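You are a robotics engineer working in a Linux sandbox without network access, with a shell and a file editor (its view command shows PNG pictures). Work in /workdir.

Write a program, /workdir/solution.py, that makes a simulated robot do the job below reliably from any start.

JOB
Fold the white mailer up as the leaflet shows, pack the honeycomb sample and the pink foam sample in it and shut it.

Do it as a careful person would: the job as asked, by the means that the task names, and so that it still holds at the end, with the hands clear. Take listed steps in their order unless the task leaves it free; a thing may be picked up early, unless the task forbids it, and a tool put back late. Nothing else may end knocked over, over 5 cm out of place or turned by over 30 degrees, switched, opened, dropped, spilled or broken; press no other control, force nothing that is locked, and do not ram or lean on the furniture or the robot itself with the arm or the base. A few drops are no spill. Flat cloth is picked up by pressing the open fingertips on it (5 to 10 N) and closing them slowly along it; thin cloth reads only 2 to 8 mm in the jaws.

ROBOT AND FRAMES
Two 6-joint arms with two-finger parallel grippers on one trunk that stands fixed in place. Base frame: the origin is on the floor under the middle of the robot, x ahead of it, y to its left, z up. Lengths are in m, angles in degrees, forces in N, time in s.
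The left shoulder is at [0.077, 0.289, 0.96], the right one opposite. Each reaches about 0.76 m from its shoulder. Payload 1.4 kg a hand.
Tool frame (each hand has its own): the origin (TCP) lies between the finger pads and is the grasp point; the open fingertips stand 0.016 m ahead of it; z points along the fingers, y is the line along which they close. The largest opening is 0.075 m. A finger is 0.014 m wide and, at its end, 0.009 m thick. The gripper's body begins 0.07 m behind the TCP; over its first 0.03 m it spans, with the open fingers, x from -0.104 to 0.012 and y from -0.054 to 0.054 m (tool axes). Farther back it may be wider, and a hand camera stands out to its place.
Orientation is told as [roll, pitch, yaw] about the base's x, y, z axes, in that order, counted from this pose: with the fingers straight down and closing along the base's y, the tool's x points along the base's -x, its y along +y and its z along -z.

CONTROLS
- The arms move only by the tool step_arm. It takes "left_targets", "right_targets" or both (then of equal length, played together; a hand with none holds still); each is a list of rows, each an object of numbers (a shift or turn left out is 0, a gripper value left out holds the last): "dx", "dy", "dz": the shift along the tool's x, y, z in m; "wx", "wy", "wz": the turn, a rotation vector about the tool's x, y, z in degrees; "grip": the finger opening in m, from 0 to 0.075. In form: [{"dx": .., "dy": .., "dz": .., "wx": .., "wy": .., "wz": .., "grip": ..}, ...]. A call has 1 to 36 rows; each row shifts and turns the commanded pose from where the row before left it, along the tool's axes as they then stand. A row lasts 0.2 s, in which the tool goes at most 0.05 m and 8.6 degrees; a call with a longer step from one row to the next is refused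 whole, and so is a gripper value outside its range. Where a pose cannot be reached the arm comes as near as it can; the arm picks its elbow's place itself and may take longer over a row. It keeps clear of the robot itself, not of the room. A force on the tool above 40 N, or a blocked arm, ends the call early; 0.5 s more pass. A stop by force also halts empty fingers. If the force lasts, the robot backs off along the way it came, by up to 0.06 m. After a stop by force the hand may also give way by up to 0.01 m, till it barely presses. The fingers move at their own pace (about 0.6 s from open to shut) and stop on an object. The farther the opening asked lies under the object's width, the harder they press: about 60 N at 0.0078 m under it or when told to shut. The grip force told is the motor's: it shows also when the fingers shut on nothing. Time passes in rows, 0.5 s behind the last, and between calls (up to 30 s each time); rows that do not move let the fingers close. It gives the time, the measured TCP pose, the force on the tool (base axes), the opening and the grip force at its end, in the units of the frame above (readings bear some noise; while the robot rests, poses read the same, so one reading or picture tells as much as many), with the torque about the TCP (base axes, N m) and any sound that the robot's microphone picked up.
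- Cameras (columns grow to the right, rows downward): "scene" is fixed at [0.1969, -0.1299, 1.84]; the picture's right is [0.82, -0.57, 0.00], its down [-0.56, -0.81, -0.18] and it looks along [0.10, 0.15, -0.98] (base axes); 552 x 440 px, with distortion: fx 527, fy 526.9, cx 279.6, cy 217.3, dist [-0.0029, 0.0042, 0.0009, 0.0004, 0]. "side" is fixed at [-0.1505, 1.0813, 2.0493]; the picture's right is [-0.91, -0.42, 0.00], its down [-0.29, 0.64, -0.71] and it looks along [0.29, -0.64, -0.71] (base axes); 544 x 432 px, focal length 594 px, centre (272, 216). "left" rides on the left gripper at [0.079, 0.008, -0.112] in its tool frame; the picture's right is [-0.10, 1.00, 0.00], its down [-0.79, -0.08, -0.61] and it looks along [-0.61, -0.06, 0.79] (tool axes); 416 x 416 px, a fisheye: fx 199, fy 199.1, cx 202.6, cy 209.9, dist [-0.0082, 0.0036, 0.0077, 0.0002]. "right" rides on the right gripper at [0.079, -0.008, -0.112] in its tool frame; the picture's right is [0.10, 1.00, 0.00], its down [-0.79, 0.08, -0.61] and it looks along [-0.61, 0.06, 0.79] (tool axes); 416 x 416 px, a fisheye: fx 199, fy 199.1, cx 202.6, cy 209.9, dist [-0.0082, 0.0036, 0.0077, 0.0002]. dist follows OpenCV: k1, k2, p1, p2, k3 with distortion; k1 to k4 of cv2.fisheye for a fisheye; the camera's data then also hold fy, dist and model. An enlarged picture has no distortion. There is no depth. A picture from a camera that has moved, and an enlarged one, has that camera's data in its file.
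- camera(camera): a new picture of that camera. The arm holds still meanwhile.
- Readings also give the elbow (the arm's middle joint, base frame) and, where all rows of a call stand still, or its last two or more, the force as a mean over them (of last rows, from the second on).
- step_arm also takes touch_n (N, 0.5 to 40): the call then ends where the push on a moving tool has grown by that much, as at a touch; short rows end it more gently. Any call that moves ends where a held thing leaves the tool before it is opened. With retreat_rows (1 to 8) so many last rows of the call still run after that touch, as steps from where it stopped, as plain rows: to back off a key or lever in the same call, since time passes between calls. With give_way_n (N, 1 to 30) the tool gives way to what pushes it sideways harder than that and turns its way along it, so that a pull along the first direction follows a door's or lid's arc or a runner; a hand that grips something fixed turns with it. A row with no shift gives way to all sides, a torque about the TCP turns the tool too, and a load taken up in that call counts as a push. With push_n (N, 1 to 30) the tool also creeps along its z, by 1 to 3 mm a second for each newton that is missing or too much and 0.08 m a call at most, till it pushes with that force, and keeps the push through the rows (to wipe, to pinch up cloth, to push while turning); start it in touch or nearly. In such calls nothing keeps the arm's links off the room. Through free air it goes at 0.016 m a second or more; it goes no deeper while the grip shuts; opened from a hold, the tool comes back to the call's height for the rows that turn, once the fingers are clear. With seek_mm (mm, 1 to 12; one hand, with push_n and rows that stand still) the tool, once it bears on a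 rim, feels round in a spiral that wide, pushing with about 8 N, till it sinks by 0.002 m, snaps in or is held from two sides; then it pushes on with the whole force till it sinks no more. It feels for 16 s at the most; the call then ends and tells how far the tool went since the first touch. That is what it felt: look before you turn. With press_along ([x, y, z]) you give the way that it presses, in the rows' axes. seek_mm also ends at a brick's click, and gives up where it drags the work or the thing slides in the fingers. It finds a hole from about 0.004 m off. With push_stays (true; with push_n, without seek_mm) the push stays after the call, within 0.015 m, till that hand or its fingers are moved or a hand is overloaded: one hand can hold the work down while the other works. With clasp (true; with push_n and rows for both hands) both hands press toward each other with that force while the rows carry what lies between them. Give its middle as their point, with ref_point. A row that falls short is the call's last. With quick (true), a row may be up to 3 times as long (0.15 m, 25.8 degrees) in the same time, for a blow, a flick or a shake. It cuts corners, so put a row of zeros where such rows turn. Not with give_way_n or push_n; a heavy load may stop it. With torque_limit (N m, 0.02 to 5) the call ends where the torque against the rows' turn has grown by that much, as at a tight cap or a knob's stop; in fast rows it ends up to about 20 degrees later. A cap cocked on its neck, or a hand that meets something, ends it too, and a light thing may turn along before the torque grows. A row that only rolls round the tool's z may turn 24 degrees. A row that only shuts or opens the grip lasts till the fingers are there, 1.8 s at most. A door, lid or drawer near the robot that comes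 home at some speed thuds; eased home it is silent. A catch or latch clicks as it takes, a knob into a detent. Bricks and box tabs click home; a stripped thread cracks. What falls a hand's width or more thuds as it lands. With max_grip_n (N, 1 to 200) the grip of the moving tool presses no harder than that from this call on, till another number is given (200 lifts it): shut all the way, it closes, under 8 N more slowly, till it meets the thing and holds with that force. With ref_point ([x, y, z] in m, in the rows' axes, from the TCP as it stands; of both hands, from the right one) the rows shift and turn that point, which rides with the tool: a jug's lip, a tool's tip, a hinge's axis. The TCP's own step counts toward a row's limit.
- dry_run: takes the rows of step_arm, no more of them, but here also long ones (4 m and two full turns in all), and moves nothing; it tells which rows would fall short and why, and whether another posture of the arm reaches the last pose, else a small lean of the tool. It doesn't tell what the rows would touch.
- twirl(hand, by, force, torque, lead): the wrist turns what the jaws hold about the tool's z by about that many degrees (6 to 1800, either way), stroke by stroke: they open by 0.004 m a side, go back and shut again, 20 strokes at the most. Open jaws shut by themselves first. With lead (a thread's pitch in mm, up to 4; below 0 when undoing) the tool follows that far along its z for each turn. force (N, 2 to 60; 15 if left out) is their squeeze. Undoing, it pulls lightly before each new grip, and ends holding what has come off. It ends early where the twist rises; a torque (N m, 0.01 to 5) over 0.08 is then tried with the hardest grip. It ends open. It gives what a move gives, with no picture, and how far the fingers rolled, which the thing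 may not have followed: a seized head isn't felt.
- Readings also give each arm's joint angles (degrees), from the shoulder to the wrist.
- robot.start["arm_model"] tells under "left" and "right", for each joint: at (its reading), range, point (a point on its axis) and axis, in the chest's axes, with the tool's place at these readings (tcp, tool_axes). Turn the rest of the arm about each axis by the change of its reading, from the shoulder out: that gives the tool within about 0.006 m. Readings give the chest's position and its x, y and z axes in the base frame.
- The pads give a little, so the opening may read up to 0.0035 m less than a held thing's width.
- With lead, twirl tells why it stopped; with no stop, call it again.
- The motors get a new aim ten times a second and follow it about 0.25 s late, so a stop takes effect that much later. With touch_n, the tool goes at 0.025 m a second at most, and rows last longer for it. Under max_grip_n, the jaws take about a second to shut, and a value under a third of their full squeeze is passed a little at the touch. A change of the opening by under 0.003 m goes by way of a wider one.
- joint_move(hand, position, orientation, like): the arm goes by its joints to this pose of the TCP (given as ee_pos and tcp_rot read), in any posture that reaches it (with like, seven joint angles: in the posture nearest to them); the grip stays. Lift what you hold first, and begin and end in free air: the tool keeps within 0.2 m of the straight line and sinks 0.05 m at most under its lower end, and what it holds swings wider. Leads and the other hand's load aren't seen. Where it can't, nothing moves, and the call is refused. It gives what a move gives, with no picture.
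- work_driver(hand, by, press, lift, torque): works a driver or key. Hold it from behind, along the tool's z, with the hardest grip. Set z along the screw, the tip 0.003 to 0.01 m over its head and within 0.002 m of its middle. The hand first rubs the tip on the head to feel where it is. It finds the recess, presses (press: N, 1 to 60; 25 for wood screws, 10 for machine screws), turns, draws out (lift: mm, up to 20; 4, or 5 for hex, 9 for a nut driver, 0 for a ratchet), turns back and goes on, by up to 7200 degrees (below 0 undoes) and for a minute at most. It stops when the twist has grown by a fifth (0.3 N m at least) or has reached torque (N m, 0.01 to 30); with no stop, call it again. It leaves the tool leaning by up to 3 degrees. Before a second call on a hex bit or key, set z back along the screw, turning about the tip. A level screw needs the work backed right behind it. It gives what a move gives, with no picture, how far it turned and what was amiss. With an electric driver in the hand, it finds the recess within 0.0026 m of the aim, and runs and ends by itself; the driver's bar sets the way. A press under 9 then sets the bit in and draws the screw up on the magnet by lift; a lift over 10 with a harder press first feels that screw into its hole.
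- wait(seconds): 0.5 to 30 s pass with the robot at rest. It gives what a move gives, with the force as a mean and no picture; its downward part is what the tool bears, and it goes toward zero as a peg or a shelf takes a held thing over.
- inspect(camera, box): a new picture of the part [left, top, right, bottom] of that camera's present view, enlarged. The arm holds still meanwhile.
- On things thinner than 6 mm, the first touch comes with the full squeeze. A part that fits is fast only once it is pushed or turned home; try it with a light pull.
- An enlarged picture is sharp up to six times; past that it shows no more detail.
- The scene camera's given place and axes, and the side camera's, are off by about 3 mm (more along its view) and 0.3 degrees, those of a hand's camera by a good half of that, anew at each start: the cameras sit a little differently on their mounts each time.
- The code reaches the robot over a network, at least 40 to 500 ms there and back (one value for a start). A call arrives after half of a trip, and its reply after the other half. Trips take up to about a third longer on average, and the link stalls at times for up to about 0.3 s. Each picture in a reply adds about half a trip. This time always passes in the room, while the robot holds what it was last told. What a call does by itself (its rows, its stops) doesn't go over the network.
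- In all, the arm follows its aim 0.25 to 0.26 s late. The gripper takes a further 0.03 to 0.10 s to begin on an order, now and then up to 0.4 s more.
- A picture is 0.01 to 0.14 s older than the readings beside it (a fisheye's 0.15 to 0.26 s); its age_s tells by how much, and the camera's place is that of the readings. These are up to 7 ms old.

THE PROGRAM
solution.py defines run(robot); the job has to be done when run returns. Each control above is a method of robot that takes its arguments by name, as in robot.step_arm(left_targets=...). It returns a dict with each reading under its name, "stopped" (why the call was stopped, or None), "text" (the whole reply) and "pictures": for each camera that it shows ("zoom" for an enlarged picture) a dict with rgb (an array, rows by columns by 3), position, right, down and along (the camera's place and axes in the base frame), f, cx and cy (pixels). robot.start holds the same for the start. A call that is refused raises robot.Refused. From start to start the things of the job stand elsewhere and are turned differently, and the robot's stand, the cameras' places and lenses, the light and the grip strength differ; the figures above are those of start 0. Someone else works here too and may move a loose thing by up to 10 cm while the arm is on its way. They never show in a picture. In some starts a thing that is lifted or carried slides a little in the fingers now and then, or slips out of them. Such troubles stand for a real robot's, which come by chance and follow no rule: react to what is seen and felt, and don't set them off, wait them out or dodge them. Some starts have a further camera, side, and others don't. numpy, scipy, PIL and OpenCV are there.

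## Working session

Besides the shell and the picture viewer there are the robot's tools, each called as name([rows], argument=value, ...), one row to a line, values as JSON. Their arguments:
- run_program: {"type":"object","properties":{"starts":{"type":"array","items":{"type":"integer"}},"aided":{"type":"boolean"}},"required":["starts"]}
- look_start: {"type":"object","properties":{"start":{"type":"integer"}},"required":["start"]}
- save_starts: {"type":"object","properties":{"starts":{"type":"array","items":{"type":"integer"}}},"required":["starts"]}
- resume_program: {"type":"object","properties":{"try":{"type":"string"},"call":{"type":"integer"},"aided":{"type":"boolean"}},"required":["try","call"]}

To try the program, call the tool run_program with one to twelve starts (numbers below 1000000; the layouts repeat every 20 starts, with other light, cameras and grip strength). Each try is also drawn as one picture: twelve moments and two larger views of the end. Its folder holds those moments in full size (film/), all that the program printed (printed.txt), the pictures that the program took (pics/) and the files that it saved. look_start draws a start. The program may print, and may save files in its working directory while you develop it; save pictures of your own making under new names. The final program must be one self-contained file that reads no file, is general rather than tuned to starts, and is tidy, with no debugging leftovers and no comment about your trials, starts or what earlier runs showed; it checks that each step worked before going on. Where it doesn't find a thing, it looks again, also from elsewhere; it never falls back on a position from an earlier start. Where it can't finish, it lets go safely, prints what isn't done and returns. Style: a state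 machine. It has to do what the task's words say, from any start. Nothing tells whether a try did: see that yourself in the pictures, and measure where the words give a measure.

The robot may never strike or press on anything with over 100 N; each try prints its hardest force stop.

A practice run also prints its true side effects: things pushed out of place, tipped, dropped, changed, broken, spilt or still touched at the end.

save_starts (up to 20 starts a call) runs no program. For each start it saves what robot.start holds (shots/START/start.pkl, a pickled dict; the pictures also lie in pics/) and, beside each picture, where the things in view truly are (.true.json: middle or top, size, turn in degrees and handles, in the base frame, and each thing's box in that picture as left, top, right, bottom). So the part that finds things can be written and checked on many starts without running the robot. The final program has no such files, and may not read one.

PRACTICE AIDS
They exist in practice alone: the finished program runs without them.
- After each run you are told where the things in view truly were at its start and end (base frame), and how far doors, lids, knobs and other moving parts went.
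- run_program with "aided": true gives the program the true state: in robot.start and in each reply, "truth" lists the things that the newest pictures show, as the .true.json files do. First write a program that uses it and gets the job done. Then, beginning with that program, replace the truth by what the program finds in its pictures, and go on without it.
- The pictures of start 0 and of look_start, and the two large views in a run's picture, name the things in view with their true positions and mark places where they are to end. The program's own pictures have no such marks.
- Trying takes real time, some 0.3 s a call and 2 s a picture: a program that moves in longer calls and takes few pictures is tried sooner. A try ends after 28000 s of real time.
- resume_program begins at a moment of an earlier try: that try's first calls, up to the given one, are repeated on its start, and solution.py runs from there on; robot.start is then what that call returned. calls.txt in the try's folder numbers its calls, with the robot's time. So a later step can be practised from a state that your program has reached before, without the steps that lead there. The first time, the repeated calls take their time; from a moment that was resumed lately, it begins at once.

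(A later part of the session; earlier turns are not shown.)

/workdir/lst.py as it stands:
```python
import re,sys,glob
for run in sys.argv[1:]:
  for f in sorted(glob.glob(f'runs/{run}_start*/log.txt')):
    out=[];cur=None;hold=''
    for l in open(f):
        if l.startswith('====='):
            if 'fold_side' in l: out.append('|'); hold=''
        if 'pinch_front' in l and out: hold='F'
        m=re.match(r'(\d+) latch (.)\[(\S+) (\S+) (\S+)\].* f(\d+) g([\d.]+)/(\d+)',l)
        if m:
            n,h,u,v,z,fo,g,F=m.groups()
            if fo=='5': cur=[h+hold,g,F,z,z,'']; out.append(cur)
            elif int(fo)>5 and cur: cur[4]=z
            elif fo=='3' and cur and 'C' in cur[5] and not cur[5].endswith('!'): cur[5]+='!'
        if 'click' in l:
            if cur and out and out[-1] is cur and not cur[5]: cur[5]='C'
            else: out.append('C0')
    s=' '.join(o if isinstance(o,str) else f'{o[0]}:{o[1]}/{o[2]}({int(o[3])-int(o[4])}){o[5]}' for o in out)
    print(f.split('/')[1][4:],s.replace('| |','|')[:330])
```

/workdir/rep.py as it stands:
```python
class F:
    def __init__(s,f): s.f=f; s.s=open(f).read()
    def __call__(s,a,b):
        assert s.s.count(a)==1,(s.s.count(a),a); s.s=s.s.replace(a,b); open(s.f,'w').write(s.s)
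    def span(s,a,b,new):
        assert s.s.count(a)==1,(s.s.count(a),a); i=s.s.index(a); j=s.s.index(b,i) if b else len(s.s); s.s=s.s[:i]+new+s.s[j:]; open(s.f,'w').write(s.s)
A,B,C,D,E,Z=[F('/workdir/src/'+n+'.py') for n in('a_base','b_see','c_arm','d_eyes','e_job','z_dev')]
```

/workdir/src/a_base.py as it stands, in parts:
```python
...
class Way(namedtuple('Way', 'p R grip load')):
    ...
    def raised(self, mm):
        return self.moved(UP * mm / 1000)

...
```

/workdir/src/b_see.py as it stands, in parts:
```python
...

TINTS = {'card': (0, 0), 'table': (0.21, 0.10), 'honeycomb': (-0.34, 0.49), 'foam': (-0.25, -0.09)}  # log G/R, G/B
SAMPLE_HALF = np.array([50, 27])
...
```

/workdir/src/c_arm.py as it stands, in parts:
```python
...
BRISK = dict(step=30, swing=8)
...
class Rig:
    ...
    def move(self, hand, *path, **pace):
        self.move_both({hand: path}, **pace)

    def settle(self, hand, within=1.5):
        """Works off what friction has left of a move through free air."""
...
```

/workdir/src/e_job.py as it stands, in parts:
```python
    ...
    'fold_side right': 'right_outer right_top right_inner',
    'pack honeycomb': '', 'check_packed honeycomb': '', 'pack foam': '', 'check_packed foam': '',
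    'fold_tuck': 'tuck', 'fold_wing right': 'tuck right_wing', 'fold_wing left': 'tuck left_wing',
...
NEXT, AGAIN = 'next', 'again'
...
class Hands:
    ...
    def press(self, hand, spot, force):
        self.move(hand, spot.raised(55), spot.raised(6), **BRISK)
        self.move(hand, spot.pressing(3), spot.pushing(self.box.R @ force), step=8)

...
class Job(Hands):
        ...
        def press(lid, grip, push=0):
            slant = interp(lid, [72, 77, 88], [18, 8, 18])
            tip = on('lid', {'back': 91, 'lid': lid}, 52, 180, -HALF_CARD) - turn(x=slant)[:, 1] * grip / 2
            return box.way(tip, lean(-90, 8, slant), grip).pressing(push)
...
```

View /workdir/v/a.png

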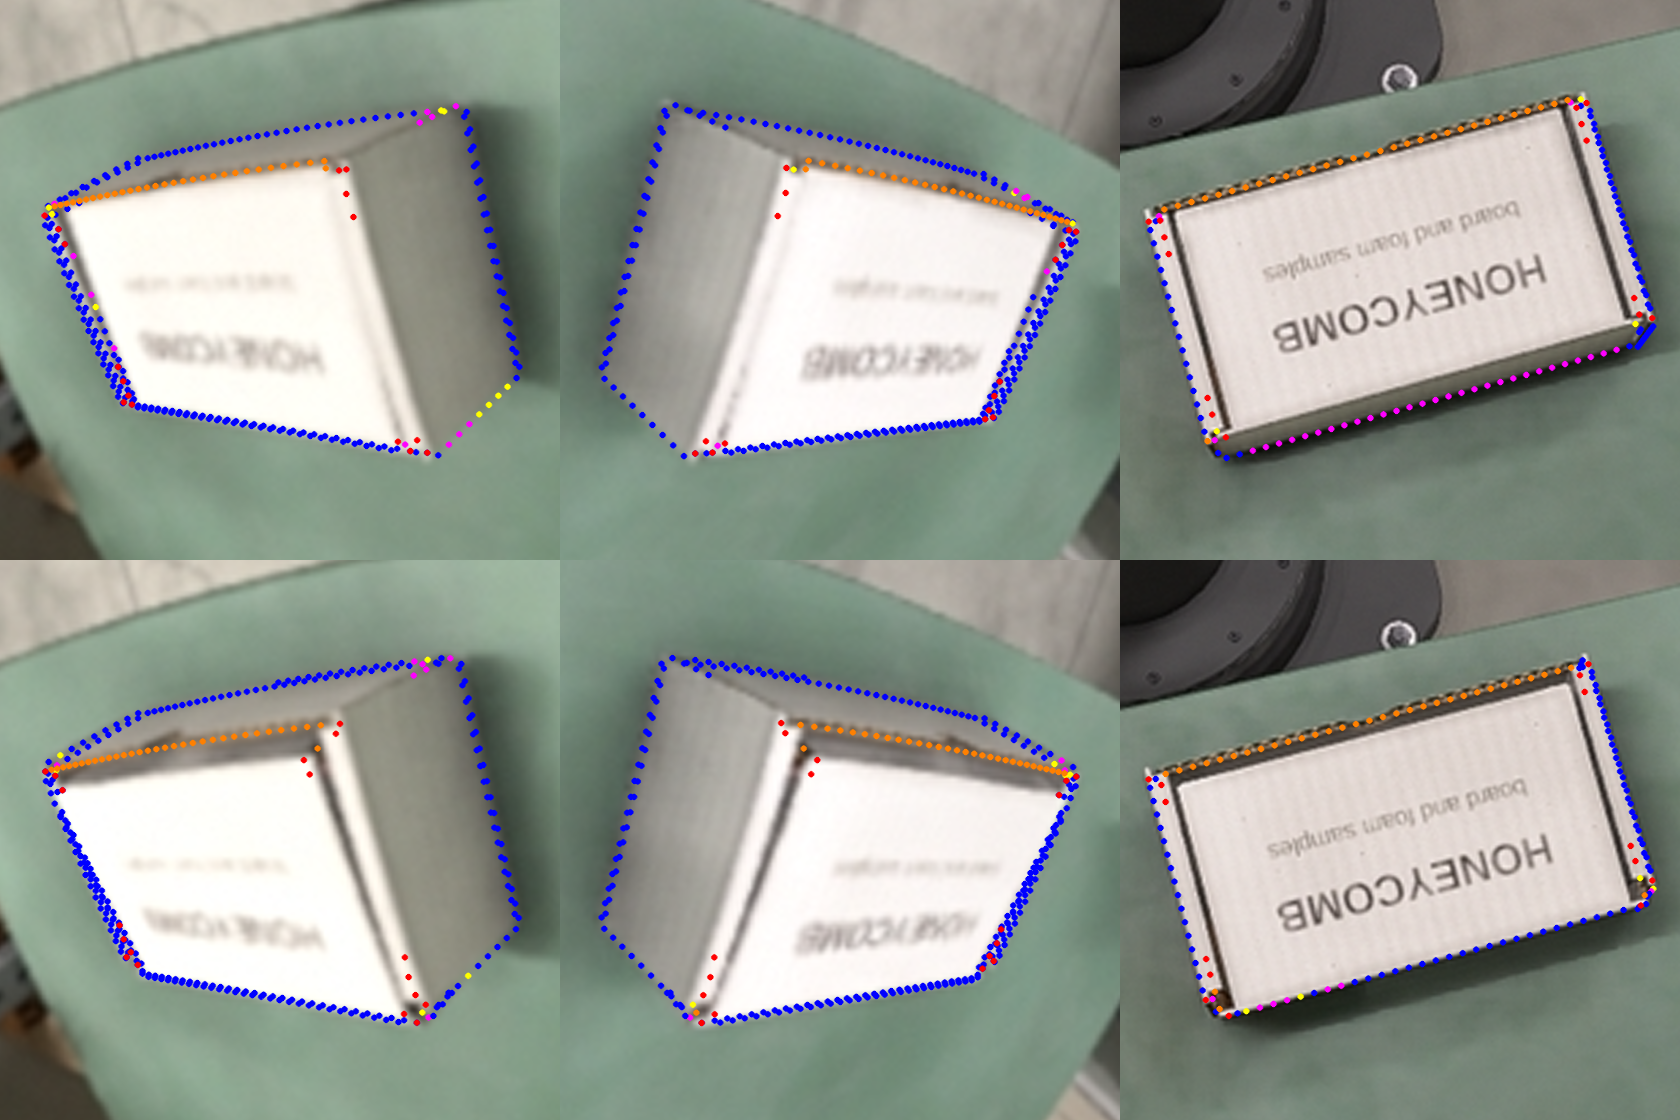

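```bash
cd /workdir && cat > /tmp/p.py <<'EOF'
from rep import *
E("""        if first > (85 if self.tries < 3 else 78):
            return NEXT
""","""        level = first + self.folds['back'] - 91
        if level > 80.5 and self.folds['back'] > 85:    # once the side walls hide the lid's edges, it reads about 85
            return NEXT
""")
E("""            self.move('left', press(73, 38, 3), step=4)
        else:
            self.move('left', press(min(first, 73), 75).raised(50), press(min(first, 73), 75), **BRISK)
        for lid, push in ((77, 3), (82, 4), (88, 5), (91, 8), (92, 12)):
            self.move('left', press(lid, 75, push), step=4)
""","""            self.move('left', press(73, 38, 3), step=4)
            level = 73
        else:
            level = min(level, 85)
            self.move('left', press(level - 3, 75).raised(50), press(level - 3, 75), **BRISK)
            self.rig.settle('left')
        for lid, push in ((77, 3), (82, 4), (88, 5), (91, 8), (92, 12)):
            if lid > level:
                self.move('left', press(lid, 75, push), step=4)
""")
EOF
PYTHONPATH=. python /tmp/p.py; for r in runs/072_*; do echo $r $(grep -a '^=====' $r/log.txt | awk '{print $3 ($4 ~ /^t=/ ? "" : "_"$4)}' | uniq -c | awk '{printf "%s:%s ", $2, $1}' | sed 's/calibrate_//g;s/make_room_/mr_/g;s/fold_//g;s/check_packed/ck/g;s/honeycomb/h/g;s/foam/f/g') $(tail -1 $r/log.txt | cut -c1-40); grep -av '^$' $r/printed.txt | grep -aE '^[a-z_ ]+: ' | head -5; done; python lst.py 072
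```

```text
runs/072_start1001 survey:1 rough:1 mr_h:1 mr_f:1 place_blank:3 fine:1 lift_back:2 tip_blank:2 front:2 back:2 ears_left:2 ears_right:2 side_left:2 side_right:2 pack_h:1 ck_h:2 pack_f:1 ck_f:1 tuck:2 wing_right:2 wing_left:2 shut_lid:3 ===== 703 shut_lid t=1510
runs/072_start1002 survey:1 rough:1 mr_h:1 mr_f:1 place_blank:2 fine:1 lift_back:2 tip_blank:2 front:2 back:2 ears_left:2 ears_right:2 side_left:2 side_right:2 pack_h:1 ck_h:1 pack_f:1 ck_f:1 tuck:2 wing_right:2 wing_left:2 shut_lid:2 ===== 638 shut_lid t=1587
runs/072_start1007 survey:1 rough:1 mr_h:1 mr_f:1 place_blank:3 fine:1 lift_back:2 tip_blank:2 front:2 back:2 ears_left:2 ears_right:2 side_left:2 side_right:2 pack_h:1 ck_h:1 pack_f:1 ck_f:1 tuck:2 wing_right:2 wing_left:2 shut_lid:2 ===== 651 shut_lid t=1438
runs/072_start1009 survey:1 rough:1 mr_h:2 mr_f:3 place_blank:2 fine:1 lift_back:2 tip_blank:2 front:2 back:2 ears_left:2 ears_right:2 side_left:2 side_right:2 pack_h:2 ck_h:1 pack_f:1 ck_f:1 tuck:2 wing_right:2 wing_left:2 shut_lid:2 ===== 721 shut_lid t=1470
runs/072_start1018 survey:1 rough:1 mr_h:1 mr_f:1 place_blank:2 fine:1 lift_back:2 tip_blank:2 front:2 back:2 ears_left:2 ears_right:2 side_left:2 side_right:2 pack_h:1 ck_h:1 pack_f:1 ck_f:1 tuck:2 wing_right:2 wing_left:2 shut_lid:3 ===== 678 shut_lid t=1578
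runs/072_start1020 survey:1 rough:1 mr_h:1 mr_f:1 place_blank:3 fine:1 lift_back:2 tip_blank:2 front:2 back:2 ears_left:2 ears_right:2 side_left:2 side_right:2 pack_h:1 ck_h:1 pack_f:1 ck_f:1 tuck:2 wing_right:2 wing_left:2 shut_lid:2 ===== 630 shut_lid t=1573
runs/072_start1024 survey:1 rough:1 mr_h:1 mr_f:1 place_blank:2 fine:1 lift_back:2 tip_blank:2 front:2 back:2 ears_left:2 ears_right:2 side_left:2 side_right:2 pack_h:1 ck_h:2 pack_f:1 ck_f:1 tuck:2 wing_right:2 wing_left:2 shut_lid:2 ===== 660 shut_lid t=1478
runs/072_start1030 survey:1 rough:1 mr_h:1 mr_f:2 place_blank:2 fine:1 lift_back:2 tip_blank:2 front:2 back:2 ears_left:2 ears_right:2 side_left:2 side_right:2 pack_h:1 ck_h:1 pack_f:1 ck_f:1 tuck:2 wing_right:2 wing_left:2 shut_lid:2 ===== 636 shut_lid t=1329
runs/072_start1031 survey:1 rough:1 mr_h:1 mr_f:1 place_blank:3 fine:1 lift_back:2 tip_blank:2 front:2 back:2 ears_left:2 ears_right:2 side_left:2 side_right:2 pack_h:1 ck_h:1 pack_f:1 ck_f:1 tuck:2 wing_right:2 wing_left:2 shut_lid:2 ===== 666 shut_lid t=1487
runs/072_start1052 survey:1 rough:1 mr_h:1 mr_f:2 place_blank:3 fine:1 lift_back:2 tip_blank:2 front:2 back:2 ears_left:2 ears_right:2 side_left:2 side_right:2 pack_h:1 ck_h:1 pack_f:1 ck_f:1 tuck:2 wing_right:2 wing_left:2 shut_lid:2 ===== 666 shut_lid t=1361
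runs/072_start1056 survey:1 rough:1 mr_h:2 mr_f:1 place_blank:3 fine:1 lift_back:2 tip_blank:2 front:2 back:2 ears_left:2 ears_right:2 side_left:2 side_right:2 pack_h:1 ck_h:1 pack_f:1 ck_f:1 tuck:2 wing_right:2 wing_left:2 shut_lid:3 ===== 687 shut_lid t=1478
runs/072_start33 survey:1 rough:1 mr_h:1 mr_f:1 place_blank:3 fine:1 lift_back:2 tip_blank:2 front:2 back:2 ears_left:2 ears_right:2 side_left:2 side_right:2 pack_h:1 ck_h:1 pack_f:1 ck_f:1 tuck:2 wing_right:2 wing_left:2 shut_lid:3 ===== 668 shut_lid t=1522
start1001 | l:8.7/22(2)C! | r:8.9/24(1) r:9.2/9(5)C! |
start1002 | l:8.7/20(1)C! | r:8.9/20(3) r:9.0/9(2)C! |
start1007 | l:8.7/28(3)C! | r:9.0/26(1)C r:9.6/7(0) |
start1009 | l:8.5/28(3)C l:9.5/7(0) | r:8.9/28(2) r:9.4/9(2)C! |
start1018 | l:11.4/26(6) l:9.2/7(2)C! | r:8.7/25(2) r:9.1/12(23)C! |
start1020 | l:8.5/21(2)C! | r:8.8/20(2) r:9.4/9(1)C! |
start1024 | l:9.2/13(1)C! | r:9.0/24(3) r:8.8/15(28)C! |
start1030 | C0 l:9.4/11(0) | r:9.3/11(2)C! |
start1031 | l:8.1/51(2) l:9.0/9(2)C! | r:8.8/28(2) r:9.2/8(1)C! |
start1052 | l:8.7/29(2) l:9.1/8(1)C! | r:9.1/10(2)C! |
start1056 | l:9.5/11(2)C! | r:8.9/17(3)C! |
start33 | l:8.7/19(3)C! | r:8.7/19(1)C r:9.5/10(0) |
```

```bash
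cd /workdir && cat build.py && cat src/a_base.py src/b_see.py
```

```text
"""build.py [dev [RUN ckpt]] -> solution.py"""
import sys,glob,pickle
def source(dev=False,state=None,opts=''):
    s='\n'.join(open(f).read() for f in sorted(glob.glob('/workdir/src/[a-y]_*.py')))
    if dev: s+=f'\nSTATE={state!r}\n'+open('/workdir/src/z_dev.py').read()+'\n'+opts+'\n'
    return s
if __name__=='__main__':
    a=sys.argv[1:]; opts='\n'.join(x for x in a if '=' in x); a=[x for x in a if '=' not in x]; st=None
    if len(a)>2:
        run=sorted(glob.glob(f'runs/{a[1]}*'))[-1]; st=open(f'{run}/{a[2]}.ck','rb').read(); print('resume',run,'call',a[2].split('_')[0])
    open('solution.py','w').write(source(bool(a),st,opts))
"""Folds the white mailer, packs the two samples into it and shuts it.

The mailer is modelled as hinged panels. Its place and folds are measured by fitting the model's edges to the
pictures, and the same fit, on the flat blank, calibrates the arms and cameras. The job is a state machine in which
each state does one step of the leaflet, measures the result and names the state that follows.

The mailer's frame is in mm: u runs to the right, v toward the lid, z up from the table. The base frame is in m.
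"""
from collections import Counter, namedtuple
from copy import copy
from itertools import product

import cv2
import numpy as np
from numpy import interp
from scipy.optimize import least_squares
from scipy.spatial.transform import Rotation

TABLE = 0.74
UP = np.array([0.0, 0.0, 1.0])
FINGERS_DOWN = np.diag([-1.0, 1.0, -1.0])
HANDS = ('left', 'right')
SIDE = {'left': -1, 'right': 1}
OTHER = {'left': 'right', 'right': 'left'}


# ---------------------------------------------------------------- geometry

def sind(angle):
    return np.sin(np.radians(angle))


def cosd(angle):
    return np.cos(np.radians(angle))


def norm(v):
    return np.linalg.norm(v, axis=-1)


def unit(v):
    return np.asarray(v, float) / (norm(v)[..., None] + 1e-12)


def rot(vector):
    """Rotation matrix of a rotation vector in radians."""
    return cv2.Rodrigues(np.array(vector, float))[0]


def turn(x=0, y=0, z=0):
    """Rotation matrix of a rotation vector in degrees."""
    return rot(np.radians([x, y, z]))


def rotvec(R):
    return Rotation.from_matrix(R).as_rotvec()


def square_up(columns):
    """The rotation matrix nearest to three rounded axes."""
    u, _, vt = np.linalg.svd(np.array(columns).T)
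    return u @ vt


def lean(spin=0, to_u=0, to_v=0):
    """Tool axes in the mailer's frame: fingers down and closing along u, spun, then pointed toward u and v."""
    return turn(to_v, -to_u) @ turn(z=90 + spin) @ FINGERS_DOWN


class Way(namedtuple('Way', 'p R grip load')):
    """A waypoint: place of the fingertips, tool axes, opening in mm (None keeps it), force and moment to exert."""

    def moved(self, shift):
        return self._replace(p=self.p + shift)

    def raised(self, mm):
        return self.moved(UP * mm / 1000)

    def backed(self, mm):
        return self.moved(-self.R[:, 2] * mm / 1000)

    def opened(self, mm):
        return self._replace(grip=mm)

    def pushing(self, force):
        return self._replace(load=np.r_[force, 0, 0, 0])

    def pressing(self, newtons):
        return self.pushing(-newtons * UP)


def way(p, R, grip=None):
    return Way(np.array(p, float), R, grip, np.zeros(6))


# ---------------------------------------------------------------- the mailer

HALF_CARD = 1.4
Panel = namedtuple('Panel', 'parent pivot axis outline')


def mirrored(outline, u=1, v=1):
    return [(u * a, v * b) for a, b in outline]


def oblong(u0, u1, v0, v1):
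    return [(u0, v0), (u1, v0), (u1, v1), (u0, v1)]


def make_panels():
    """The panels as they lie in the flat blank. The base's own fold is its tilt about the back crease."""
    ear = [(95, 54.8), (139, 54.8), (143, 59), (143, 93), (118, 107.3), (95, 109)]
    wing = [(87.2, 114), (96, 115), (104, 118), (113, 124), (122, 133), (130, 145), (137.3, 156.5),
            (137.3, 187.3), (87.2, 204.5)]
    tuck = [(82.8, 209.9), (82.8, 243), (81.5, 251), (76.5, 258), (69, 263), (61, 264.5)]
    panels = {
        'base': Panel(None, (0, 51.5), (-1, 0), oblong(-98.4, 98.4, -51.5, 51.5)),
        'front': Panel('base', (0, -51.5), (-1, 0), oblong(-95, 95, -110.7, -51.5)),
        'back': Panel('base', (0, 51.5), (1, 0), oblong(-95, 95, 51.5, 110.4)),
        'lid': Panel('back', (0, 110.4), (1, 0), oblong(-87.2, 87.2, 110.4, 209.9)),
        'tuck': Panel('lid', (0, 209.9), (1, 0), tuck + mirrored(tuck, -1)[::-1]),
    }
    for hand, s in SIDE.items():
        for name, parent, u, outline in (
                ('front_ear', 'front', 95, mirrored(ear, 1, -1)),
                ('back_ear', 'back', 95, ear),
                ('outer', 'base', 98.4, oblong(98.4, 157.2, -53.2, 53.2)),
                ('top', f'{hand}_outer', 157.2, oblong(157.2, 164, -49, 49)),
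                ('inner', f'{hand}_top', 164, [(164, -49), (222, -46), (222, 46), (164, 49)]),
                ('wing', 'lid', 87.2, wing)):
            panels[f'{hand}_{name}'] = Panel(parent, (s * u, 0), (0, -s), mirrored(outline, s))
    return panels


PANELS = make_panels()


def panel_frame(name, folds):
    """Rotation and shift that take a panel's points from the flat blank into the mailer's frame."""
    if name is None:
        return np.eye(3), UP * HALF_CARD
    panel = PANELS[name]
    R, t = panel_frame(panel.parent, folds)
    fold = turn(*np.multiply(panel.axis, folds.get(name, 0)))
    pivot = np.array([*panel.pivot, 0])
    return R @ fold, t + R @ (pivot - fold @ pivot)


def on(name, folds, u, v, z=0):
    """Where a point of a panel is under these folds; z counts from the card's middle toward its inner face."""
    R, t = panel_frame(name, folds)
    return R @ [u, v, z] + t


def inward(name, folds):
    """The direction in which a panel moves as it is folded."""
    return panel_frame(name, folds)[0][:, 2]


class Frame:
    """A place on the table (x, y, yaw), with mm as its unit."""

    def __init__(self, pose):
        self.place(pose)

    def place(self, pose):
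        self.pose = np.array(pose, float)
        self.origin = np.array([pose[0], pose[1], TABLE])
        self.R = turn(z=pose[2])

    def point(self, p):
        return self.origin + np.asarray(p, float) @ self.R.T / 1000

    def local(self, p):
        return (p - self.origin) @ self.R * 1000

    def way(self, p, R, grip=None, force=(0, 0, 0), moment=(0, 0, 0)):
        return Way(self.point(p), self.R @ R, grip, np.r_[self.R @ force, self.R @ moment])


class Mailer(Frame):
    def __init__(self, pose, folds=None):
        super().__init__(pose)
        self.folds = dict.fromkeys(PANELS, 0.0) | (folds or {})

    def stands(self, hand):
        """Whether a side wall is upright, which it stays only if it is rolled in."""
        return self.folds[f'{hand}_outer'] > 85

    def is_fixed(self, name):
        """The folds of a standing side wall, and of the ears in it, cannot give."""
        return name.endswith(('outer', 'top', 'inner', 'ear')) and self.stands(name.split('_')[0])


# ---------------------------------------------------------------- seeing

TINTS = {'card': (0, 0), 'table': (0.21, 0.10), 'honeycomb': (-0.34, 0.49), 'foam': (-0.25, -0.09)}  # log G/R, G/B
SAMPLE_HALF = np.array([50, 27])
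SAMPLE_HEIGHT = {'honeycomb': 18, 'foam': 17}


def picture_pose(picture):
    return np.array(picture['position']), square_up([picture[axis] for axis in ('right', 'down', 'along')])


def ramp(x, low, high):
    return np.clip((x - low) / (high - low), 0, 1)


def tint_of(rgb):
    return np.log(rgb[..., 1:2] / rgb[..., ::2])


def table_colour(rgb):
    """The colour cast and the brightness of a picture, judged by the table, which is the greenest thing in it."""
    pixels = cv2.GaussianBlur(rgb, (0, 0), 2)[::3, ::3]
    pixels = pixels[(pixels[..., 1] > min(45, pixels[..., 1].mean())) & (pixels.max(2) < 250)]
    tints = tint_of(pixels)
    distance = norm(tints - np.median(tints[tints.sum(1) >= np.percentile(tints.sum(1), 96)], 0))
    table = distance <= max(distance.min(), 0.08)
    return np.median(tints[table], 0) - TINTS['table'], np.median(pixels[table, 1])


def balanced(rgb, cast):
    """The picture without its cast. Overexposed channels are filled in from the others, as for card or a sample."""
    clipped = ramp(rgb, 240, 254)
    rgb = rgb * np.exp(np.float32([cast[0], 0, cast[1]]))
    rgb += clipped * (rgb.max(2, keepdims=True) - rgb)
    red = rgb[..., 1] * np.exp(interp(tint_of(rgb)[..., 1], [-0.065, -0.035, 0.15, 0.3], [0.25, 0, 0, 0.34]))
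    rgb[..., 0] += clipped[..., 0] * np.maximum(red - rgb[..., 0], 0)
    return rgb


class View:
    """A picture sorted by colour, its camera's pose, and the doubt in that pose (m, radians)."""

    def __init__(self, picture, lens, axes, doubt):
        self.picture, self.lens, self.axes, self.doubt = picture, lens, axes, np.repeat(doubt, 3)
        rgb = cv2.GaussianBlur(picture['rgb'].astype(np.float32), (0, 0), 0.6) + 1
        cast, level = table_colour(rgb)
        self.clipped, rgb = ramp(rgb[..., 1], 225, 245), balanced(rgb, cast)
        tint = tint_of(rgb)
        self.red, self.light = rgb[..., 0].copy(), rgb[..., 1] / level
        self.brown = cv2.GaussianBlur((tint[..., 1] - tint[..., 0]) * ramp(self.light, 0.2, 0.4), (0, 0), 0.8)
        self.maps = {name: (ramp(norm(tint - colour), 0.1 + 0.3 * norm(colour), 0.05 + 0.2 * norm(colour))
                            * ramp(self.light, 0.3, 0.45)).astype(np.float32) for name, colour in TINTS.items()}
        self.maps['card'] = (ramp(norm(tint), 0.17, 0.1) * ramp(self.light, 0.65, 0.9)).astype(np.float32)
        self.solid = (ramp(norm(tint), 0.2, 0.12) * ramp(self.light, 0.4, 0.55)
                      * interp(self.light, [0.6, 1.2], [2, 1])).astype(np.float32)

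    def project(self, points):
        c, q = self.picture, (points - self.lens) @ self.axes
        if c.get('model') == 'fisheye':
            off_axis = norm(q[..., :2]) + 1e-9
            angle = np.arctan2(off_axis, q[..., 2])
            xy = q[..., :2] * (angle * np.polyval([*c['dist'][::-1], 1], angle ** 2) / off_axis)[..., None]
        else:
            xy = q[..., :2] / np.maximum(q[..., 2:], 1e-3)
        return xy * [c['f'], c.get('fy', c['f'])] + [c['cx'], c['cy']]

    @staticmethod
    def read(image, pixels):
        if not pixels.size:
            return np.zeros(pixels.shape[:-1])
        rows = pixels.astype(np.float32).reshape(-1, *pixels.shape[-2:])
        return cv2.remap(image, rows, None, cv2.INTER_LINEAR).reshape(pixels.shape[:-1])


def rim_of(outline, spacing=6):
    """Points along a convex outline, and the outward normal at each."""
    corners = np.array([(*corner, 0) for corner in outline], float)
    points, normals = [], []
    for a, b in zip(corners, np.roll(corners, -1, 0)):
        count, out = int(norm(b - a) / spacing), unit(np.cross(b - a, UP))
        points += [a + (b - a) * (k + 0.5) / count for k in range(count)]
        normals += [out * np.sign(out @ (a - corners.mean(0)))] * count
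    return np.array(points), np.array(normals)


def lineage(name):
    return [name] + lineage(PANELS[name].parent) if name else []


def inside(rim, normals, spots):
    """Whether each spot lies within a convex rim."""
    sides = np.r_[True, norm(np.diff(normals, axis=0)) > 1e-6]
    return (spots @ normals[sides].T <= (rim * normals).sum(1)[sides]).all(1)


RIMS = [rim_of(panel.outline) for panel in PANELS.values()]
OWNER = np.concatenate([[i] * len(points) for i, (points, _) in enumerate(RIMS)])
HANGS_ON = np.array([[fold in lineage(name) for fold in PANELS] for name in PANELS])
CUT = ~np.any([inside(*rim, np.vstack([points + normals / 2 for points, normals in RIMS])) for rim in RIMS], 0)


class Shape:
    """The mailer's panels and their rims in the base frame."""

    def __init__(self, mailer):
        self.origin = mailer.origin
        self.frames = [(mailer.R @ R, mailer.point(t)) for R, t in (panel_frame(name, mailer.folds) for name in PANELS)]
        self.points = np.vstack([points @ R.T / 1000 + t for (points, _), (R, t) in zip(RIMS, self.frames)])
        self.outward = np.vstack([normals @ R.T for (_, normals), (R, _) in zip(RIMS, self.frames)])
        self.faces = np.array([R[:, 2] for R, _ in self.frames])[OWNER]

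    def motions(self):
        """How each rim point moves with x, y, yaw and each fold."""
        axes = np.array([R @ [*panel.axis, 0] for panel, (R, _) in zip(PANELS.values(), self.frames)])
        pivots = np.array([R @ [*panel.pivot, 0] / 1000 + t for panel, (R, t) in zip(PANELS.values(), self.frames)])
        hinges = np.cross(axes, self.points[:, None] - pivots) * HANGS_ON[OWNER][..., None]
        shifts = np.broadcast_to(np.eye(3)[:2], (len(OWNER), 2, 3))
        spin = np.cross(UP, self.points - self.origin)[:, None]
        return np.hstack([shifts, np.radians(spin), np.radians(hinges)])

    def cast(self, lens, points):
        """For the rays from the lens through these points: how far beyond each point (m) the first panel is hit."""
        first = np.full(len(points), np.inf)
        for rim, (R, t) in zip(RIMS, self.frames):
            eye, rays = (lens - t) @ R, (points - lens) @ R
            share = -eye[2] / (rays[:, 2] + 1e-12)
            hit = (share > 0) & (share < first) & inside(*rim, 1000 * (eye + rays * share[:, None]))
            first[hit] = share[hit]
        return (first - 1) * norm(points - lens)


class Edges:
    """The rim points that a view should show, as steps from card to table or as the brown of a cut edge."""

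    def __init__(self, view, shape, among=slice(None)):
        index = np.arange(len(OWNER))[among]
        index = index[shape.cast(view.lens, shape.points[index]) > -0.004]
        points, outward, faces = shape.points[index], shape.outward[index], shape.faces[index]
        sight, along = view.lens - points, np.cross(faces, outward)
        pixel = norm(sight) / view.picture['f']
        facing, flat = (outward * unit(sight)).sum(1), (faces * unit(sight)).sum(1)
        across = unit(np.cross(along, sight))
        margin = across * (3 * pixel * np.sign((across * outward).sum(1)))[:, None]
        points = points + faces * (HALF_CARD / 1000 * np.sign(flat) * (facing < 0))[:, None]
        brown = CUT[index] & (facing > 0.35) & (points[:, 2] > TABLE + 0.01)
        step = (np.abs(flat) > 0.15) & np.isinf(shape.cast(view.lens, points + margin))
        step &= ~brown | (facing * 2 * HALF_CARD / 1000 < 1.5 * pixel)
        pick = np.r_[np.flatnonzero(step), np.flatnonzero(brown)]
        self.view, self.index, self.points, self.brown = view, index[pick], points[pick], np.arange(len(pick)) >= step.sum()
        self.width = (2.5 + facing * HALF_CARD / 1000 / pixel)[pick, None]
        self.pixels = view.project(self.points)
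        self.normals = unit((view.project(self.points + 0.001 * along[pick]) - self.pixels)[:, ::-1] * [1, -1])
        self.normals *= np.sign(((view.project(self.points + margin[pick]) - self.pixels) * self.normals).sum(1))[:, None]

    def slopes(self):
        """How many pixels each point goes outward for a metre's shift along x, y and z."""
        shifted = self.view.project(self.points[:, None] + np.eye(3) * 1e-4)
        return ((shifted - self.pixels[:, None]) * self.normals[:, None]).sum(2) / 1e-4

    def strength(self, steps):
        """How much the picture looks like the edge at these pixel offsets from each point."""
        view = self.view

        def read(image, shift):
            return view.read(image, self.pixels[:, None] + (steps + shift)[..., None] * self.normals[:, None])
        drop = (read(view.red, -0.75) - read(view.red, 0.75)) / 20
        drop *= read(view.solid, -2.5) * read(view.maps['table'], 2.5)
        ridge = read(view.brown, 0) - np.maximum(read(view.brown, -self.width), read(view.brown, self.width))
        return np.maximum(np.where(self.brown[:, None], ridge / 0.1, drop), 0)

    def match(self, spread):
        """Offset of the likeliest edge from each point, and the trust in it."""
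        steps = np.arange(-1, 1.01, 1 / 40) * (2 + 2.5 * spread)[:, None]
        strength = self.strength(steps)
        best = np.argmax(strength * np.exp(-0.5 * (steps / (1 + 2 * spread[:, None])) ** 2), 1)[:, None]
        peak = strength ** 3 * (np.abs(steps - np.take_along_axis(steps, best, 1)) < 2)
        return (peak * steps).sum(1) / (peak.sum(1) + 1e-9), ramp(np.take_along_axis(strength, best, 1)[:, 0], 0.2, 0.6)

    def support(self):
        """For each point, up to 1 if its edge is there and down to -1 if the table shows in place of the card."""
        found = ramp(self.strength(np.arange(-2, 2.1, 0.5)[None]).max(1), 0.2, 0.6)
        around = self.pixels[:, None] + np.array([-3, -1.5, 0, 1.5, 3])[:, None] * self.normals[:, None]
        return 1.15 * found - 0.15 - 0.85 * self.view.read(self.view.maps['table'], around).min(1)


def fit(views, mailer, doubt, rounds=9):
    """Moves the mailer's place and folds, and the cameras, till the model's rims lie on the edges in the views.
    Returns the doubt that is left, and the number of rim points that each view confirms."""
    doubt = np.r_[doubt, np.concatenate([view.doubt for view in views])]
    own = len(doubt) - 6 * len(views)
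    moved, spread = np.zeros(len(doubt)), np.eye(len(doubt))
    for _ in range(rounds):
        shape, rows, offsets, trusts, noises = Shape(mailer), [], [], [], []
        motions = shape.motions()
        for i, view in enumerate(views):
            edges = Edges(view, shape)
            row, slopes = np.zeros((len(edges.index), len(doubt))), edges.slopes()
            row[:, :own] = np.einsum('nkj,nj->nk', motions[edges.index], slopes)
            row[:, own + 6 * i:own + 6 * i + 6] = np.hstack([-slopes, np.cross(slopes, edges.points - view.lens)])
            row *= doubt
            reach = np.minimum(np.sqrt(((row @ spread) * row).sum(1)), 14)
            offset, trust = edges.match(reach)
            rows.append(row), offsets.append(offset), trusts.append(trust), noises.append(0.5 + reach / 2)
        J, offset, trust, noise = map(np.concatenate, (rows, offsets, trusts, noises))
        step = np.zeros(len(doubt))
        for power in (1, 1, 1, 2, 2, 2):
            weight = trust / (1 + ((offset - J @ step) / noise) ** 2) ** power / noise ** 2
            left = np.linalg.inv(J.T * weight @ J / 3 + np.eye(len(doubt)))
            step = left @ (J.T @ (weight * offset) / 3 - moved)
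        moved, spread = moved + step, 0.35 * spread + 0.65 * left
        change = step * doubt
        mailer.place(mailer.pose + change[:3])
        for name, angle in zip(PANELS, change[3:own]):
            mailer.folds[name] += angle
        for view, nudge in zip(views, change[own:].reshape(-1, 6)):
            view.lens, view.axes = view.lens + nudge[:3], rot(nudge[3:]) @ view.axes
    agree = np.split(trust * (np.abs(offset - J @ step) < 1), np.cumsum([len(row) for row in rows])[:-1])
    return (np.sqrt(np.diag(left)) * doubt)[:own], [part.sum() for part in agree]


def search(probes, centre, spans, steps):
    """The place (x, y, yaw) near the centre at which the probes agree best with the pictures, and how well.
    A probe is a view, a map of it, points in mm and the weight of the map at each point."""
    spans, steps = np.array(spans, float), np.array(steps, float)
    while True:
        xs, ys, yaws = (c + np.arange(-(span // step), span // step + 1) * step
                        for c, span, step in zip(centre, spans, steps))
        origins = np.array([(x, y, TABLE) for x in xs for y in ys])
        scores = np.array([sum(view.read(image, view.project(origins[:, None] + points @ turn(z=yaw).T / 1000)) @ weights
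                               for view, image, points, weights in probes) for yaw in yaws])
        k, i = np.unravel_index(scores.argmax(), scores.shape)
        centre = np.array([*origins[i, :2], yaws[k]])
        if steps[0] < 0.001:
            return centre, scores[k, i]
        spans, steps = steps * 1.01, steps / 3


def mailer_probes(views, mailer):
    """Card lies just inside the mailer's outline as each view sees it, and the table just outside."""
    shape, probes = Shape(mailer), []
    for view in views:
        edges = Edges(view, shape)
        index = edges.index[~edges.brown][::3]
        points = np.vstack([shape.points[index] + shape.outward[index] * mm / 1000 for mm in (-14, -4, 4, 14)])
        weights = np.repeat([1, 1, -1, -1], len(index)) / (len(points) + 1) / len(views)
        probes.append((view, view.maps['card'] - view.maps['table'], mailer.local(points), weights))
    return probes


def edges_of(views, mailer, names=PANELS):
    shape, among = Shape(mailer), np.isin(OWNER, [list(PANELS).index(name) for name in names])
    return [Edges(view, shape, among) for view in views]


def settings(name):
    """The angles at which a fold may be found. A side flap's three folds go together, and it stands only if rolled in."""
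    if not name.endswith('outer'):
        return [{name: angle} for angle in range(0, 60 if name == 'base' else 125, 3)]
    folds = [name.replace('outer', part) for part in ('outer', 'top', 'inner')]
    loose = [(outer, top, inner) for top, inner in ((1, 0), (18, 22), (36, 62), (53, 62)) for outer in range(0, 70, 3)]
    return [dict(zip(folds, angles)) for angles in [*loose, (90, 82, 98)]]


def scan(views, mailer, name, unsure):
    """Tries a fold at all its angles, and takes the best if the views clearly favour it over the present one.
    Edges that the other panels account for do not count."""
    choices = settings(name)
    present = {fold: mailer.folds[fold] for fold in choices[0]}
    moving = [panel for panel in PANELS if name in lineage(panel)]
    loose = set(unsure) & set(moving) - set(present)
    names = [panel for panel in moving if not loose & set(lineage(panel))]
    taken = [edges.pixels[edges.support() > 0.5] for edges in edges_of(views, mailer, set(PANELS) - set(moving))]

    def score(choice):
        total = -interp(abs(choice[name] - present[name]), [0, 25], [0, 4])
        for edges, pixels in zip(edges_of(views, Mailer(mailer.pose, mailer.folds | choice), names), taken):
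            total += np.minimum(edges.support(), norm(edges.pixels[:, None] - pixels).min(1, initial=9) > 4).sum()
        return total
    mailer.folds.update(max([present, *choices], key=score))


def track(views, mailer, unsure, reach):
    """Finds the mailer within a reach (m) of its last place, and then its folds. Returns the mean support."""
    spans, steps = np.array([1, 1, 300]) * reach, np.array([1, 1, 400]) * reach / 6
    mailer.place(search(mailer_probes(views, mailer), mailer.pose, spans, steps)[0])
    poses = [(view.lens, view.axes) for view in views]
    for _ in range(2):
        for name in PANELS:
            if name in unsure and not name.endswith(('top', 'inner')):
                scan(views, mailer, name, unsure)
        for view, pose in zip(views, poses):
            view.lens, view.axes = pose
        doubts = [0 if mailer.is_fixed(name) else 5 if name in unsure else 3 * (name != 'base') for name in PANELS]
        fit(views, mailer, np.r_[0.004, 0.004, 1.5, doubts])
    return np.concatenate([edges.support() for edges in edges_of(views, mailer)]).mean()


def sample_probes(view, name, floor, glare=False):
    """A sample's colour lies just inside its outline, and not just outside. In glare, white passes for its colour."""
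    rim, outward = rim_of(oblong(-SAMPLE_HALF[0], SAMPLE_HALF[0], -SAMPLE_HALF[1], SAMPLE_HALF[1]), 17)
    layers = [(-10, 1), (-2, 1), (-2, 0), (2, 0), (2, 1), (10, 1)]
    points = np.vstack([rim + outward * mm + UP * (floor + SAMPLE_HEIGHT[name] * top) for mm, top in layers])
    weights = np.repeat([-np.sign(mm) for mm, _ in layers], len(rim)) / len(points)
    own, table, card = (view.maps[key] for key in (name, 'table', 'card'))
    return [(view, np.maximum(own, card) - table if glare else own - np.maximum(table, card), points, weights)]
```

```bash
cd /workdir && cat src/c_arm.py
```

```text
# ---------------------------------------------------------------- the arms

JOINTS = [0, 1, 3, 4, 5, 6]                             # the readings list a fixed joint too
TIP = np.array([0, 0, 0.016])                           # fingertips in the tool frame
STIFFNESS = np.array([80, 80, 80, 10, 10, 10.0])        # N m per radian of lag behind the command
PLAY = np.radians([0.37, 0.18, 0.05, 0.46, 0.7, 0.6])   # friction, as lag
PLAY_PER_NM = np.radians([0, 0.135, 0.19, 0.35, 0.6, 0])
DROOP = np.radians([0, 0, 0.3, 0, 0.12, 0])
FLEX_PER_NM = np.radians([0, 0.045, 0, 0.4, 0.38, 0])   # give between a motor and its link
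SLACK_LOADED = np.radians([0, 0.06, 0, 0.11, 0.11, 0.03])
SLACK_MOVING = np.radians([0.13, 0.06, 0, 0.04, 0.07, 0.06])
MARGINS = np.radians([[3, 3, 33, 3, 3, 3], [-3] * 6])   # kept from the joints' lower and upper ends
HAND_TIPS = np.array([(79, 0, -128), (-85, 35, -105), (-85, -35, -105), (-45, 0, -200)]) / 1000   # camera, body, wrist
HAND_BULK = np.array([[(-58, -48, -86), (58, 48, 20)], [(-110, -60, -216), (100, 60, -86)]]) / 1000   # with a sample
TRUNK_CORNER = 0.169, 0.845                             # x and z within which the hands may not be sent
BRISK = dict(step=30, swing=8)


class Trouble(Exception):
    """A step cannot go on as planned."""


def read_pose(reply, hand):
    R = Rotation.from_euler('xyz', reply[hand + '_tcp_rot'], degrees=True).as_matrix() @ FINGERS_DOWN
    return np.array(reply[hand + '_ee_pos']), R


class Arm:
    """Kinematics of one arm, with its calibration and a model of its soft, sticking joints."""

    def __init__(self, start, hand):
        self.hand = hand
        model = start['arm_model'][hand]
        chest, origin = np.array(start['chest axes']).T, np.array(start['chest position'])
        self.zero = np.radians(model['at'])[JOINTS]
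        self.limits = np.radians(model['range'])[JOINTS].T
        self.points = np.array(model['point'])[JOINTS] @ chest.T + origin
        self.axes = unit(np.array(model['axis'])[JOINTS] @ chest.T)
        self.tcp = chest @ model['tcp'] + origin, chest @ square_up(model['tool_axes'])
        p, R = read_pose(start, hand)
        lens, view = picture_pose(start['pictures'][hand])
        self.mount = R.T @ (lens - p), R.T @ view
        self.errors = np.zeros(18)      # joint zeros, camera mount (shift, turn), arm's foot (shift, turn)
        self.heading = np.zeros(6)      # the way each joint moved last
        self.trim = np.zeros(6)
        self.read(start)
        self.restart()

    def read(self, reply):
        self.angles = reply[self.hand + '_joint angles']
        self.q = self.reading(*read_pose(reply, self.hand))
        self.opening, self.squeeze = reply[self.hand + '_grip_width'] * 1000, reply[self.hand + '_gripper_force']

    def reading(self, p, R):
        return self.inverse(p, R, np.radians(self.angles)[JOINTS], self.limits)[0] - SLACK_MOVING * self.heading

    def restart(self):
        """Takes the present posture as the one wanted, with no load."""
        self.wanted, self.reversal, self.sent = self.q.copy(), self.q.copy(), self.q.copy()
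        self.heading, self.load, self.grip = np.zeros(6), np.zeros(6), None
        self.command = self.chain(self.q)[:2]

    def chain(self, q):
        """TCP pose by the readings, and the joints' points and axes."""
        R, t = np.eye(3), np.zeros(3)
        points, axes = np.zeros((6, 3)), np.zeros((6, 3))
        for j in range(6):
            points[j], axes[j] = R @ self.points[j] + t, R @ self.axes[j]
            R = R @ rot(self.axes[j] * (q[j] - self.zero[j]))
            t = points[j] - R @ self.points[j]
        return R @ self.tcp[0] + t, R @ self.tcp[1], points, axes

    def jacobian(self, q):
        p, R, points, axes = self.chain(q)
        return np.hstack([np.cross(axes, p + R @ TIP - points), axes]).T

    def inverse(self, p, R, q, limits):
        """Readings for a TCP pose, and the miss. At a joint's limit the tool leans, so that the tips keep their place."""
        low, high = limits
        q = np.clip(q, low, high)
        for _ in range(30):
            at, axes_now, points, axes = self.chain(q)
            tip = at + axes_now @ TIP
            miss = np.r_[p + R @ TIP - tip, 0.05 * rotvec(R @ axes_now.T)]
            J = np.hstack([np.cross(axes, tip - points), 0.05 * axes]).T
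            for _ in range(2):
                step = np.linalg.solve(J.T @ J + 1e-6 * np.eye(6), J.T @ miss)
                J[:, ((q <= low) & (step < 0)) | ((q >= high) & (step > 0))] = 0
            if np.abs(step).max() < 1e-4:
                break
            q = np.clip(q + step * min(1, 0.3 / np.abs(step).max()), low, high)
        return q, norm(miss)

    def weight(self, q):
        """The torque of the links' weight at each joint."""
        p, R, points, axes = self.chain(q)
        torque = np.zeros(6)
        for last, mass, centre in ((1, 1.0, points[2]), (2, 0.6, (points[2] + points[3]) / 2), (3, 0.5, points[4]),
                                   (5, 0.8, p + R @ [-0.035, 0, -0.11])):
            arms = (centre - points)[:last + 1]
            torque[:last + 1] += 9.81 * mass * (axes[:last + 1, 1] * arms[:, 0] - axes[:last + 1, 0] * arms[:, 1])
        return torque

    def bend(self, q):
        torque = self.weight(q)
        return FLEX_PER_NM * torque + SLACK_LOADED * np.tanh(torque / 0.03)

    def true_tcp(self, bent, errors):
        p, R = self.chain(bent + errors[:6])[:2]
        foot = rot(errors[15:])
        return self.points[0] + errors[12:15] + foot @ (p - self.points[0]), foot @ R

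    def tip(self, q=None):
        """True place of the fingertips and the tool's axes."""
        q = self.q if q is None else q
        p, R = self.true_tcp(q + self.bend(q), self.errors)
        return p + R @ TIP, R

    def lens(self, bent, errors):
        """True place and axes of the hand's camera."""
        p, R = self.true_tcp(bent, errors)
        return p + R @ (self.mount[0] + errors[6:9]), R @ rot(errors[9:12]) @ self.mount[1]

    def posture_in(self, picture):
        lens, view = picture_pose(picture)
        R = view @ self.mount[1].T
        q = self.reading(lens - R @ self.mount[0], R)
        return q + self.bend(q)

    def solve(self, p, R, seed=None):
        """Readings at which the fingertips are truly at this pose, and by how much they would miss it."""
        seed = self.wanted if seed is None else seed
        foot = rot(self.errors[15:])
        tcp = self.points[0] + foot.T @ (p - R @ TIP - self.errors[12:15] - self.points[0])
        q, miss = self.inverse(tcp, foot.T @ R, seed + self.errors[:6], self.limits + MARGINS + self.errors[:6])
        return q - self.errors[:6] - self.bend(q), miss

    def reaches(self, ways):
        """Whether these waypoints can be reached in turn, clear of the trunk."""
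        q = self.wanted
        for target in ways:
            q, miss = self.solve(target.p, target.R, q)
            off_trunk = ((target.p + HAND_TIPS @ target.R.T)[:, ::2] - TRUNK_CORNER).max(1).min()
            if miss > 1e-3 or off_trunk < 0.03:
                return False
        return True

    def bearing(self, p):
        """Direction in degrees and distance from the arm's foot to a point."""
        x, y = (p - self.points[0])[:2]
        return np.degrees(np.arctan2(y, x)), np.hypot(x, y)

    def aim(self, q, load):
        """The pose to command so that the joints come to q while the fingertips exert this load."""
        moved = q - self.reversal
        going = (moved * self.heading > 0) | (np.abs(moved) > 0.001)
        self.heading[going], self.reversal[going] = np.sign(moved[going]), q[going]
        self.wanted, self.load = q, load
        torque = self.jacobian(q).T @ load
        play = PLAY + PLAY_PER_NM * np.abs(torque - self.weight(q))
        lead = play * self.heading - DROOP + self.trim + torque / STIFFNESS
        self.sent = np.clip(q + lead, self.limits[0] + 0.01, self.limits[1] - 0.01)
        return self.chain(self.sent)[:2]

    def force_for(self, shift):
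        """The force at the fingertips that bends the joints by this shift."""
        J = self.jacobian(self.q)[:3]
        return np.linalg.solve(J / STIFFNESS @ J.T + 0.001 * np.eye(3), shift)


class Rig:
    """Moves both arms along waypoints."""

    def __init__(self, robot):
        self.robot = robot
        self.arms = {hand: Arm(robot.start, hand) for hand in HANDS}
        self.clicks = 0

    def call(self, control, **arguments):
        try:
            reply = getattr(self.robot, control)(**arguments)
        except self.robot.Refused as refusal:
            raise Trouble(f'{control} was refused: {refusal}') from refusal
        if 'left_ee_pos' in reply:
            for arm in self.arms.values():
                arm.read(reply)
        self.clicks += 'click' in reply['text']
        return reply

    def wait(self, seconds):
        self.call('wait', seconds=seconds)

    def grip(self, hand, mm, newtons=200):
        reply = self.call('step_arm', max_grip_n=newtons, **{hand + '_targets': [{'grip': mm / 1000}] + [{}] * 5})
        if reply['stopped'] or 'out of reach' in reply['text']:
            self.resend()
        self.arms[hand].grip = mm

    def resend(self):
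        """Sets the commanded poses outright; rows count from them, and a stop resets them."""
        for _ in range(3):
            if not any([self.set_command(arm)['stopped'] for arm in self.arms.values()]):
                return
        raise Trouble('the arms are held back')

    def set_command(self, arm):
        (p, R), arm.grip = arm.command, None
        angles = Rotation.from_matrix(R @ FINGERS_DOWN).as_euler('xyz', degrees=True).tolist()
        return self.call('joint_move', hand=arm.hand, position=p.tolist(), orientation=angles, like=list(arm.angles))

    def restart(self):
        for arm in self.arms.values():
            arm.restart()
        self.resend()

    def rows_to(self, hand, pose, grip, count):
        arm = self.arms[hand]
        (p0, R0), (p, R) = arm.command, pose
        twist = rotvec(R0.T @ R) / count
        rows = [dict(zip(('dx', 'dy', 'dz', 'wx', 'wy', 'wz'),
                         np.r_[(R0 @ rot(twist * i)).T @ (p - p0) / count, np.degrees(twist)].tolist()))
                for i in range(count)]
        if grip is not None and grip != arm.grip:
            rows[0]['grip'], arm.grip = float(grip) / 1000, grip
        arm.command = pose
        return rows

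    def rows_needed(self, hand, pose):
        p0, R0 = self.arms[hand].command
        return max(1, int(np.ceil(max(norm(pose[0] - p0) / 0.048, norm(rotvec(R0.T @ pose[1])) / 0.146))))

    def send(self, plan, rest):
        """Plays a list of {hand: (commanded pose, grip)}. Card that yields in the jaws counts as lost and ends a
        call; the move then goes on from there."""
        done = stops = 0
        while done < len(plan):
            rows, source = {hand: [] for hand in plan[0]}, []
            while done < len(plan):
                count = max(self.rows_needed(hand, pose) for hand, (pose, _) in plan[done].items())
                if source and len(source) + count + rest > 36:
                    break
                for hand, (pose, grip) in plan[done].items():
                    rows[hand] += self.rows_to(hand, pose, grip, count)
                source += [done] * count
                done += 1
            still = [{}] * (rest if done == len(plan) else 0)
            reply = self.call('step_arm', **{hand + '_targets': rows[hand] + still for hand in rows})
            if reply['stopped']:
                stops += 1
                if 'held' not in reply['stopped'] or stops > 4:
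                    raise Trouble(reply['stopped'])
                row = next(int(word) for word in reply['stopped'].split() if word.isdigit())
                done = source[min(row, len(source)) - 1]
                for hand, (pose, _) in plan[max(done - 1, 0)].items():
                    self.arms[hand].command = pose
                self.resend()
            elif 'out of reach' in reply['text']:
                raise Trouble('a pose was out of reach')

    def move_both(self, paths, step=20, swing=5, rest=2):
        """Moves the hands together, at most step mm and swing degrees a row, and rests some rows at the end."""
        plan = []
        for i in range(max(map(len, paths.values()))):
            legs, count = {}, 1
            for hand, path in paths.items():
                arm, end = self.arms[hand], path[min(i, len(path) - 1)]
                p, R = arm.tip(arm.wanted)
                twist = rotvec(R.T @ end.R)
                legs[hand] = p, R, arm.load, twist, end
                count = max(count, norm(end.p - p) * 1000 / step, np.degrees(norm(twist)) / swing,
                            norm((end.load - arm.load)[:3]) / 3)
            for k in np.linspace(0, 1, int(np.ceil(count - 0.01)) + 1)[1:]:
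                plan.append({})
                for hand, (p, R, load, twist, end) in legs.items():
                    arm = self.arms[hand]
                    q, miss = arm.solve(p + (end.p - p) * k, R @ rot(twist * k))
                    if miss > 0.02:
                        raise Trouble('a pose is out of reach')
                    plan[-1][hand] = arm.aim(q, load + (end.load - load) * k), end.grip
        self.send(plan, rest)

    def move(self, hand, *path, **pace):
        self.move_both({hand: path}, **pace)

    def settle(self, hand, within=1.5):
        """Works off what friction has left of a move through free air."""
        arm = self.arms[hand]
        for _ in range(2):
            if norm(arm.tip()[0] - arm.tip(arm.wanted)[0]) * 1000 < within:
                break
            miss = arm.wanted - arm.q
            short = (np.abs(miss) > 0.002) & (miss * arm.heading > 0)
            past = (np.abs(miss) > 0.002) & ~short
            arm.trim[short] = np.clip(arm.trim + miss, -0.026, 0.026)[short]
            arm.heading[past], arm.trim[past] = np.sign(miss[past]), 0
            self.send([{hand: (arm.aim(arm.wanted, arm.load), None)}], 2)
        arm.trim[:] = 0

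    def follow(self, hand, way_at, stations, most, within, step=5):
        """Pushes along a path against a springy load, adding force (up to most) wherever the fingers lag."""
        arm, extra = self.arms[hand], np.zeros(3)
        for station in stations:
            for _ in range(4):
                target = way_at(station)
                force = target.load[:3] + extra
                force *= min(1, most / (norm(force) + 1e-9))
                self.move(hand, target.pushing(force), step=step)
                miss = target.p - arm.tip()[0]
                extra = force - target.load[:3] + 0.6 * arm.force_for(miss)
                if norm(miss) * 1000 < within:
                    break
```

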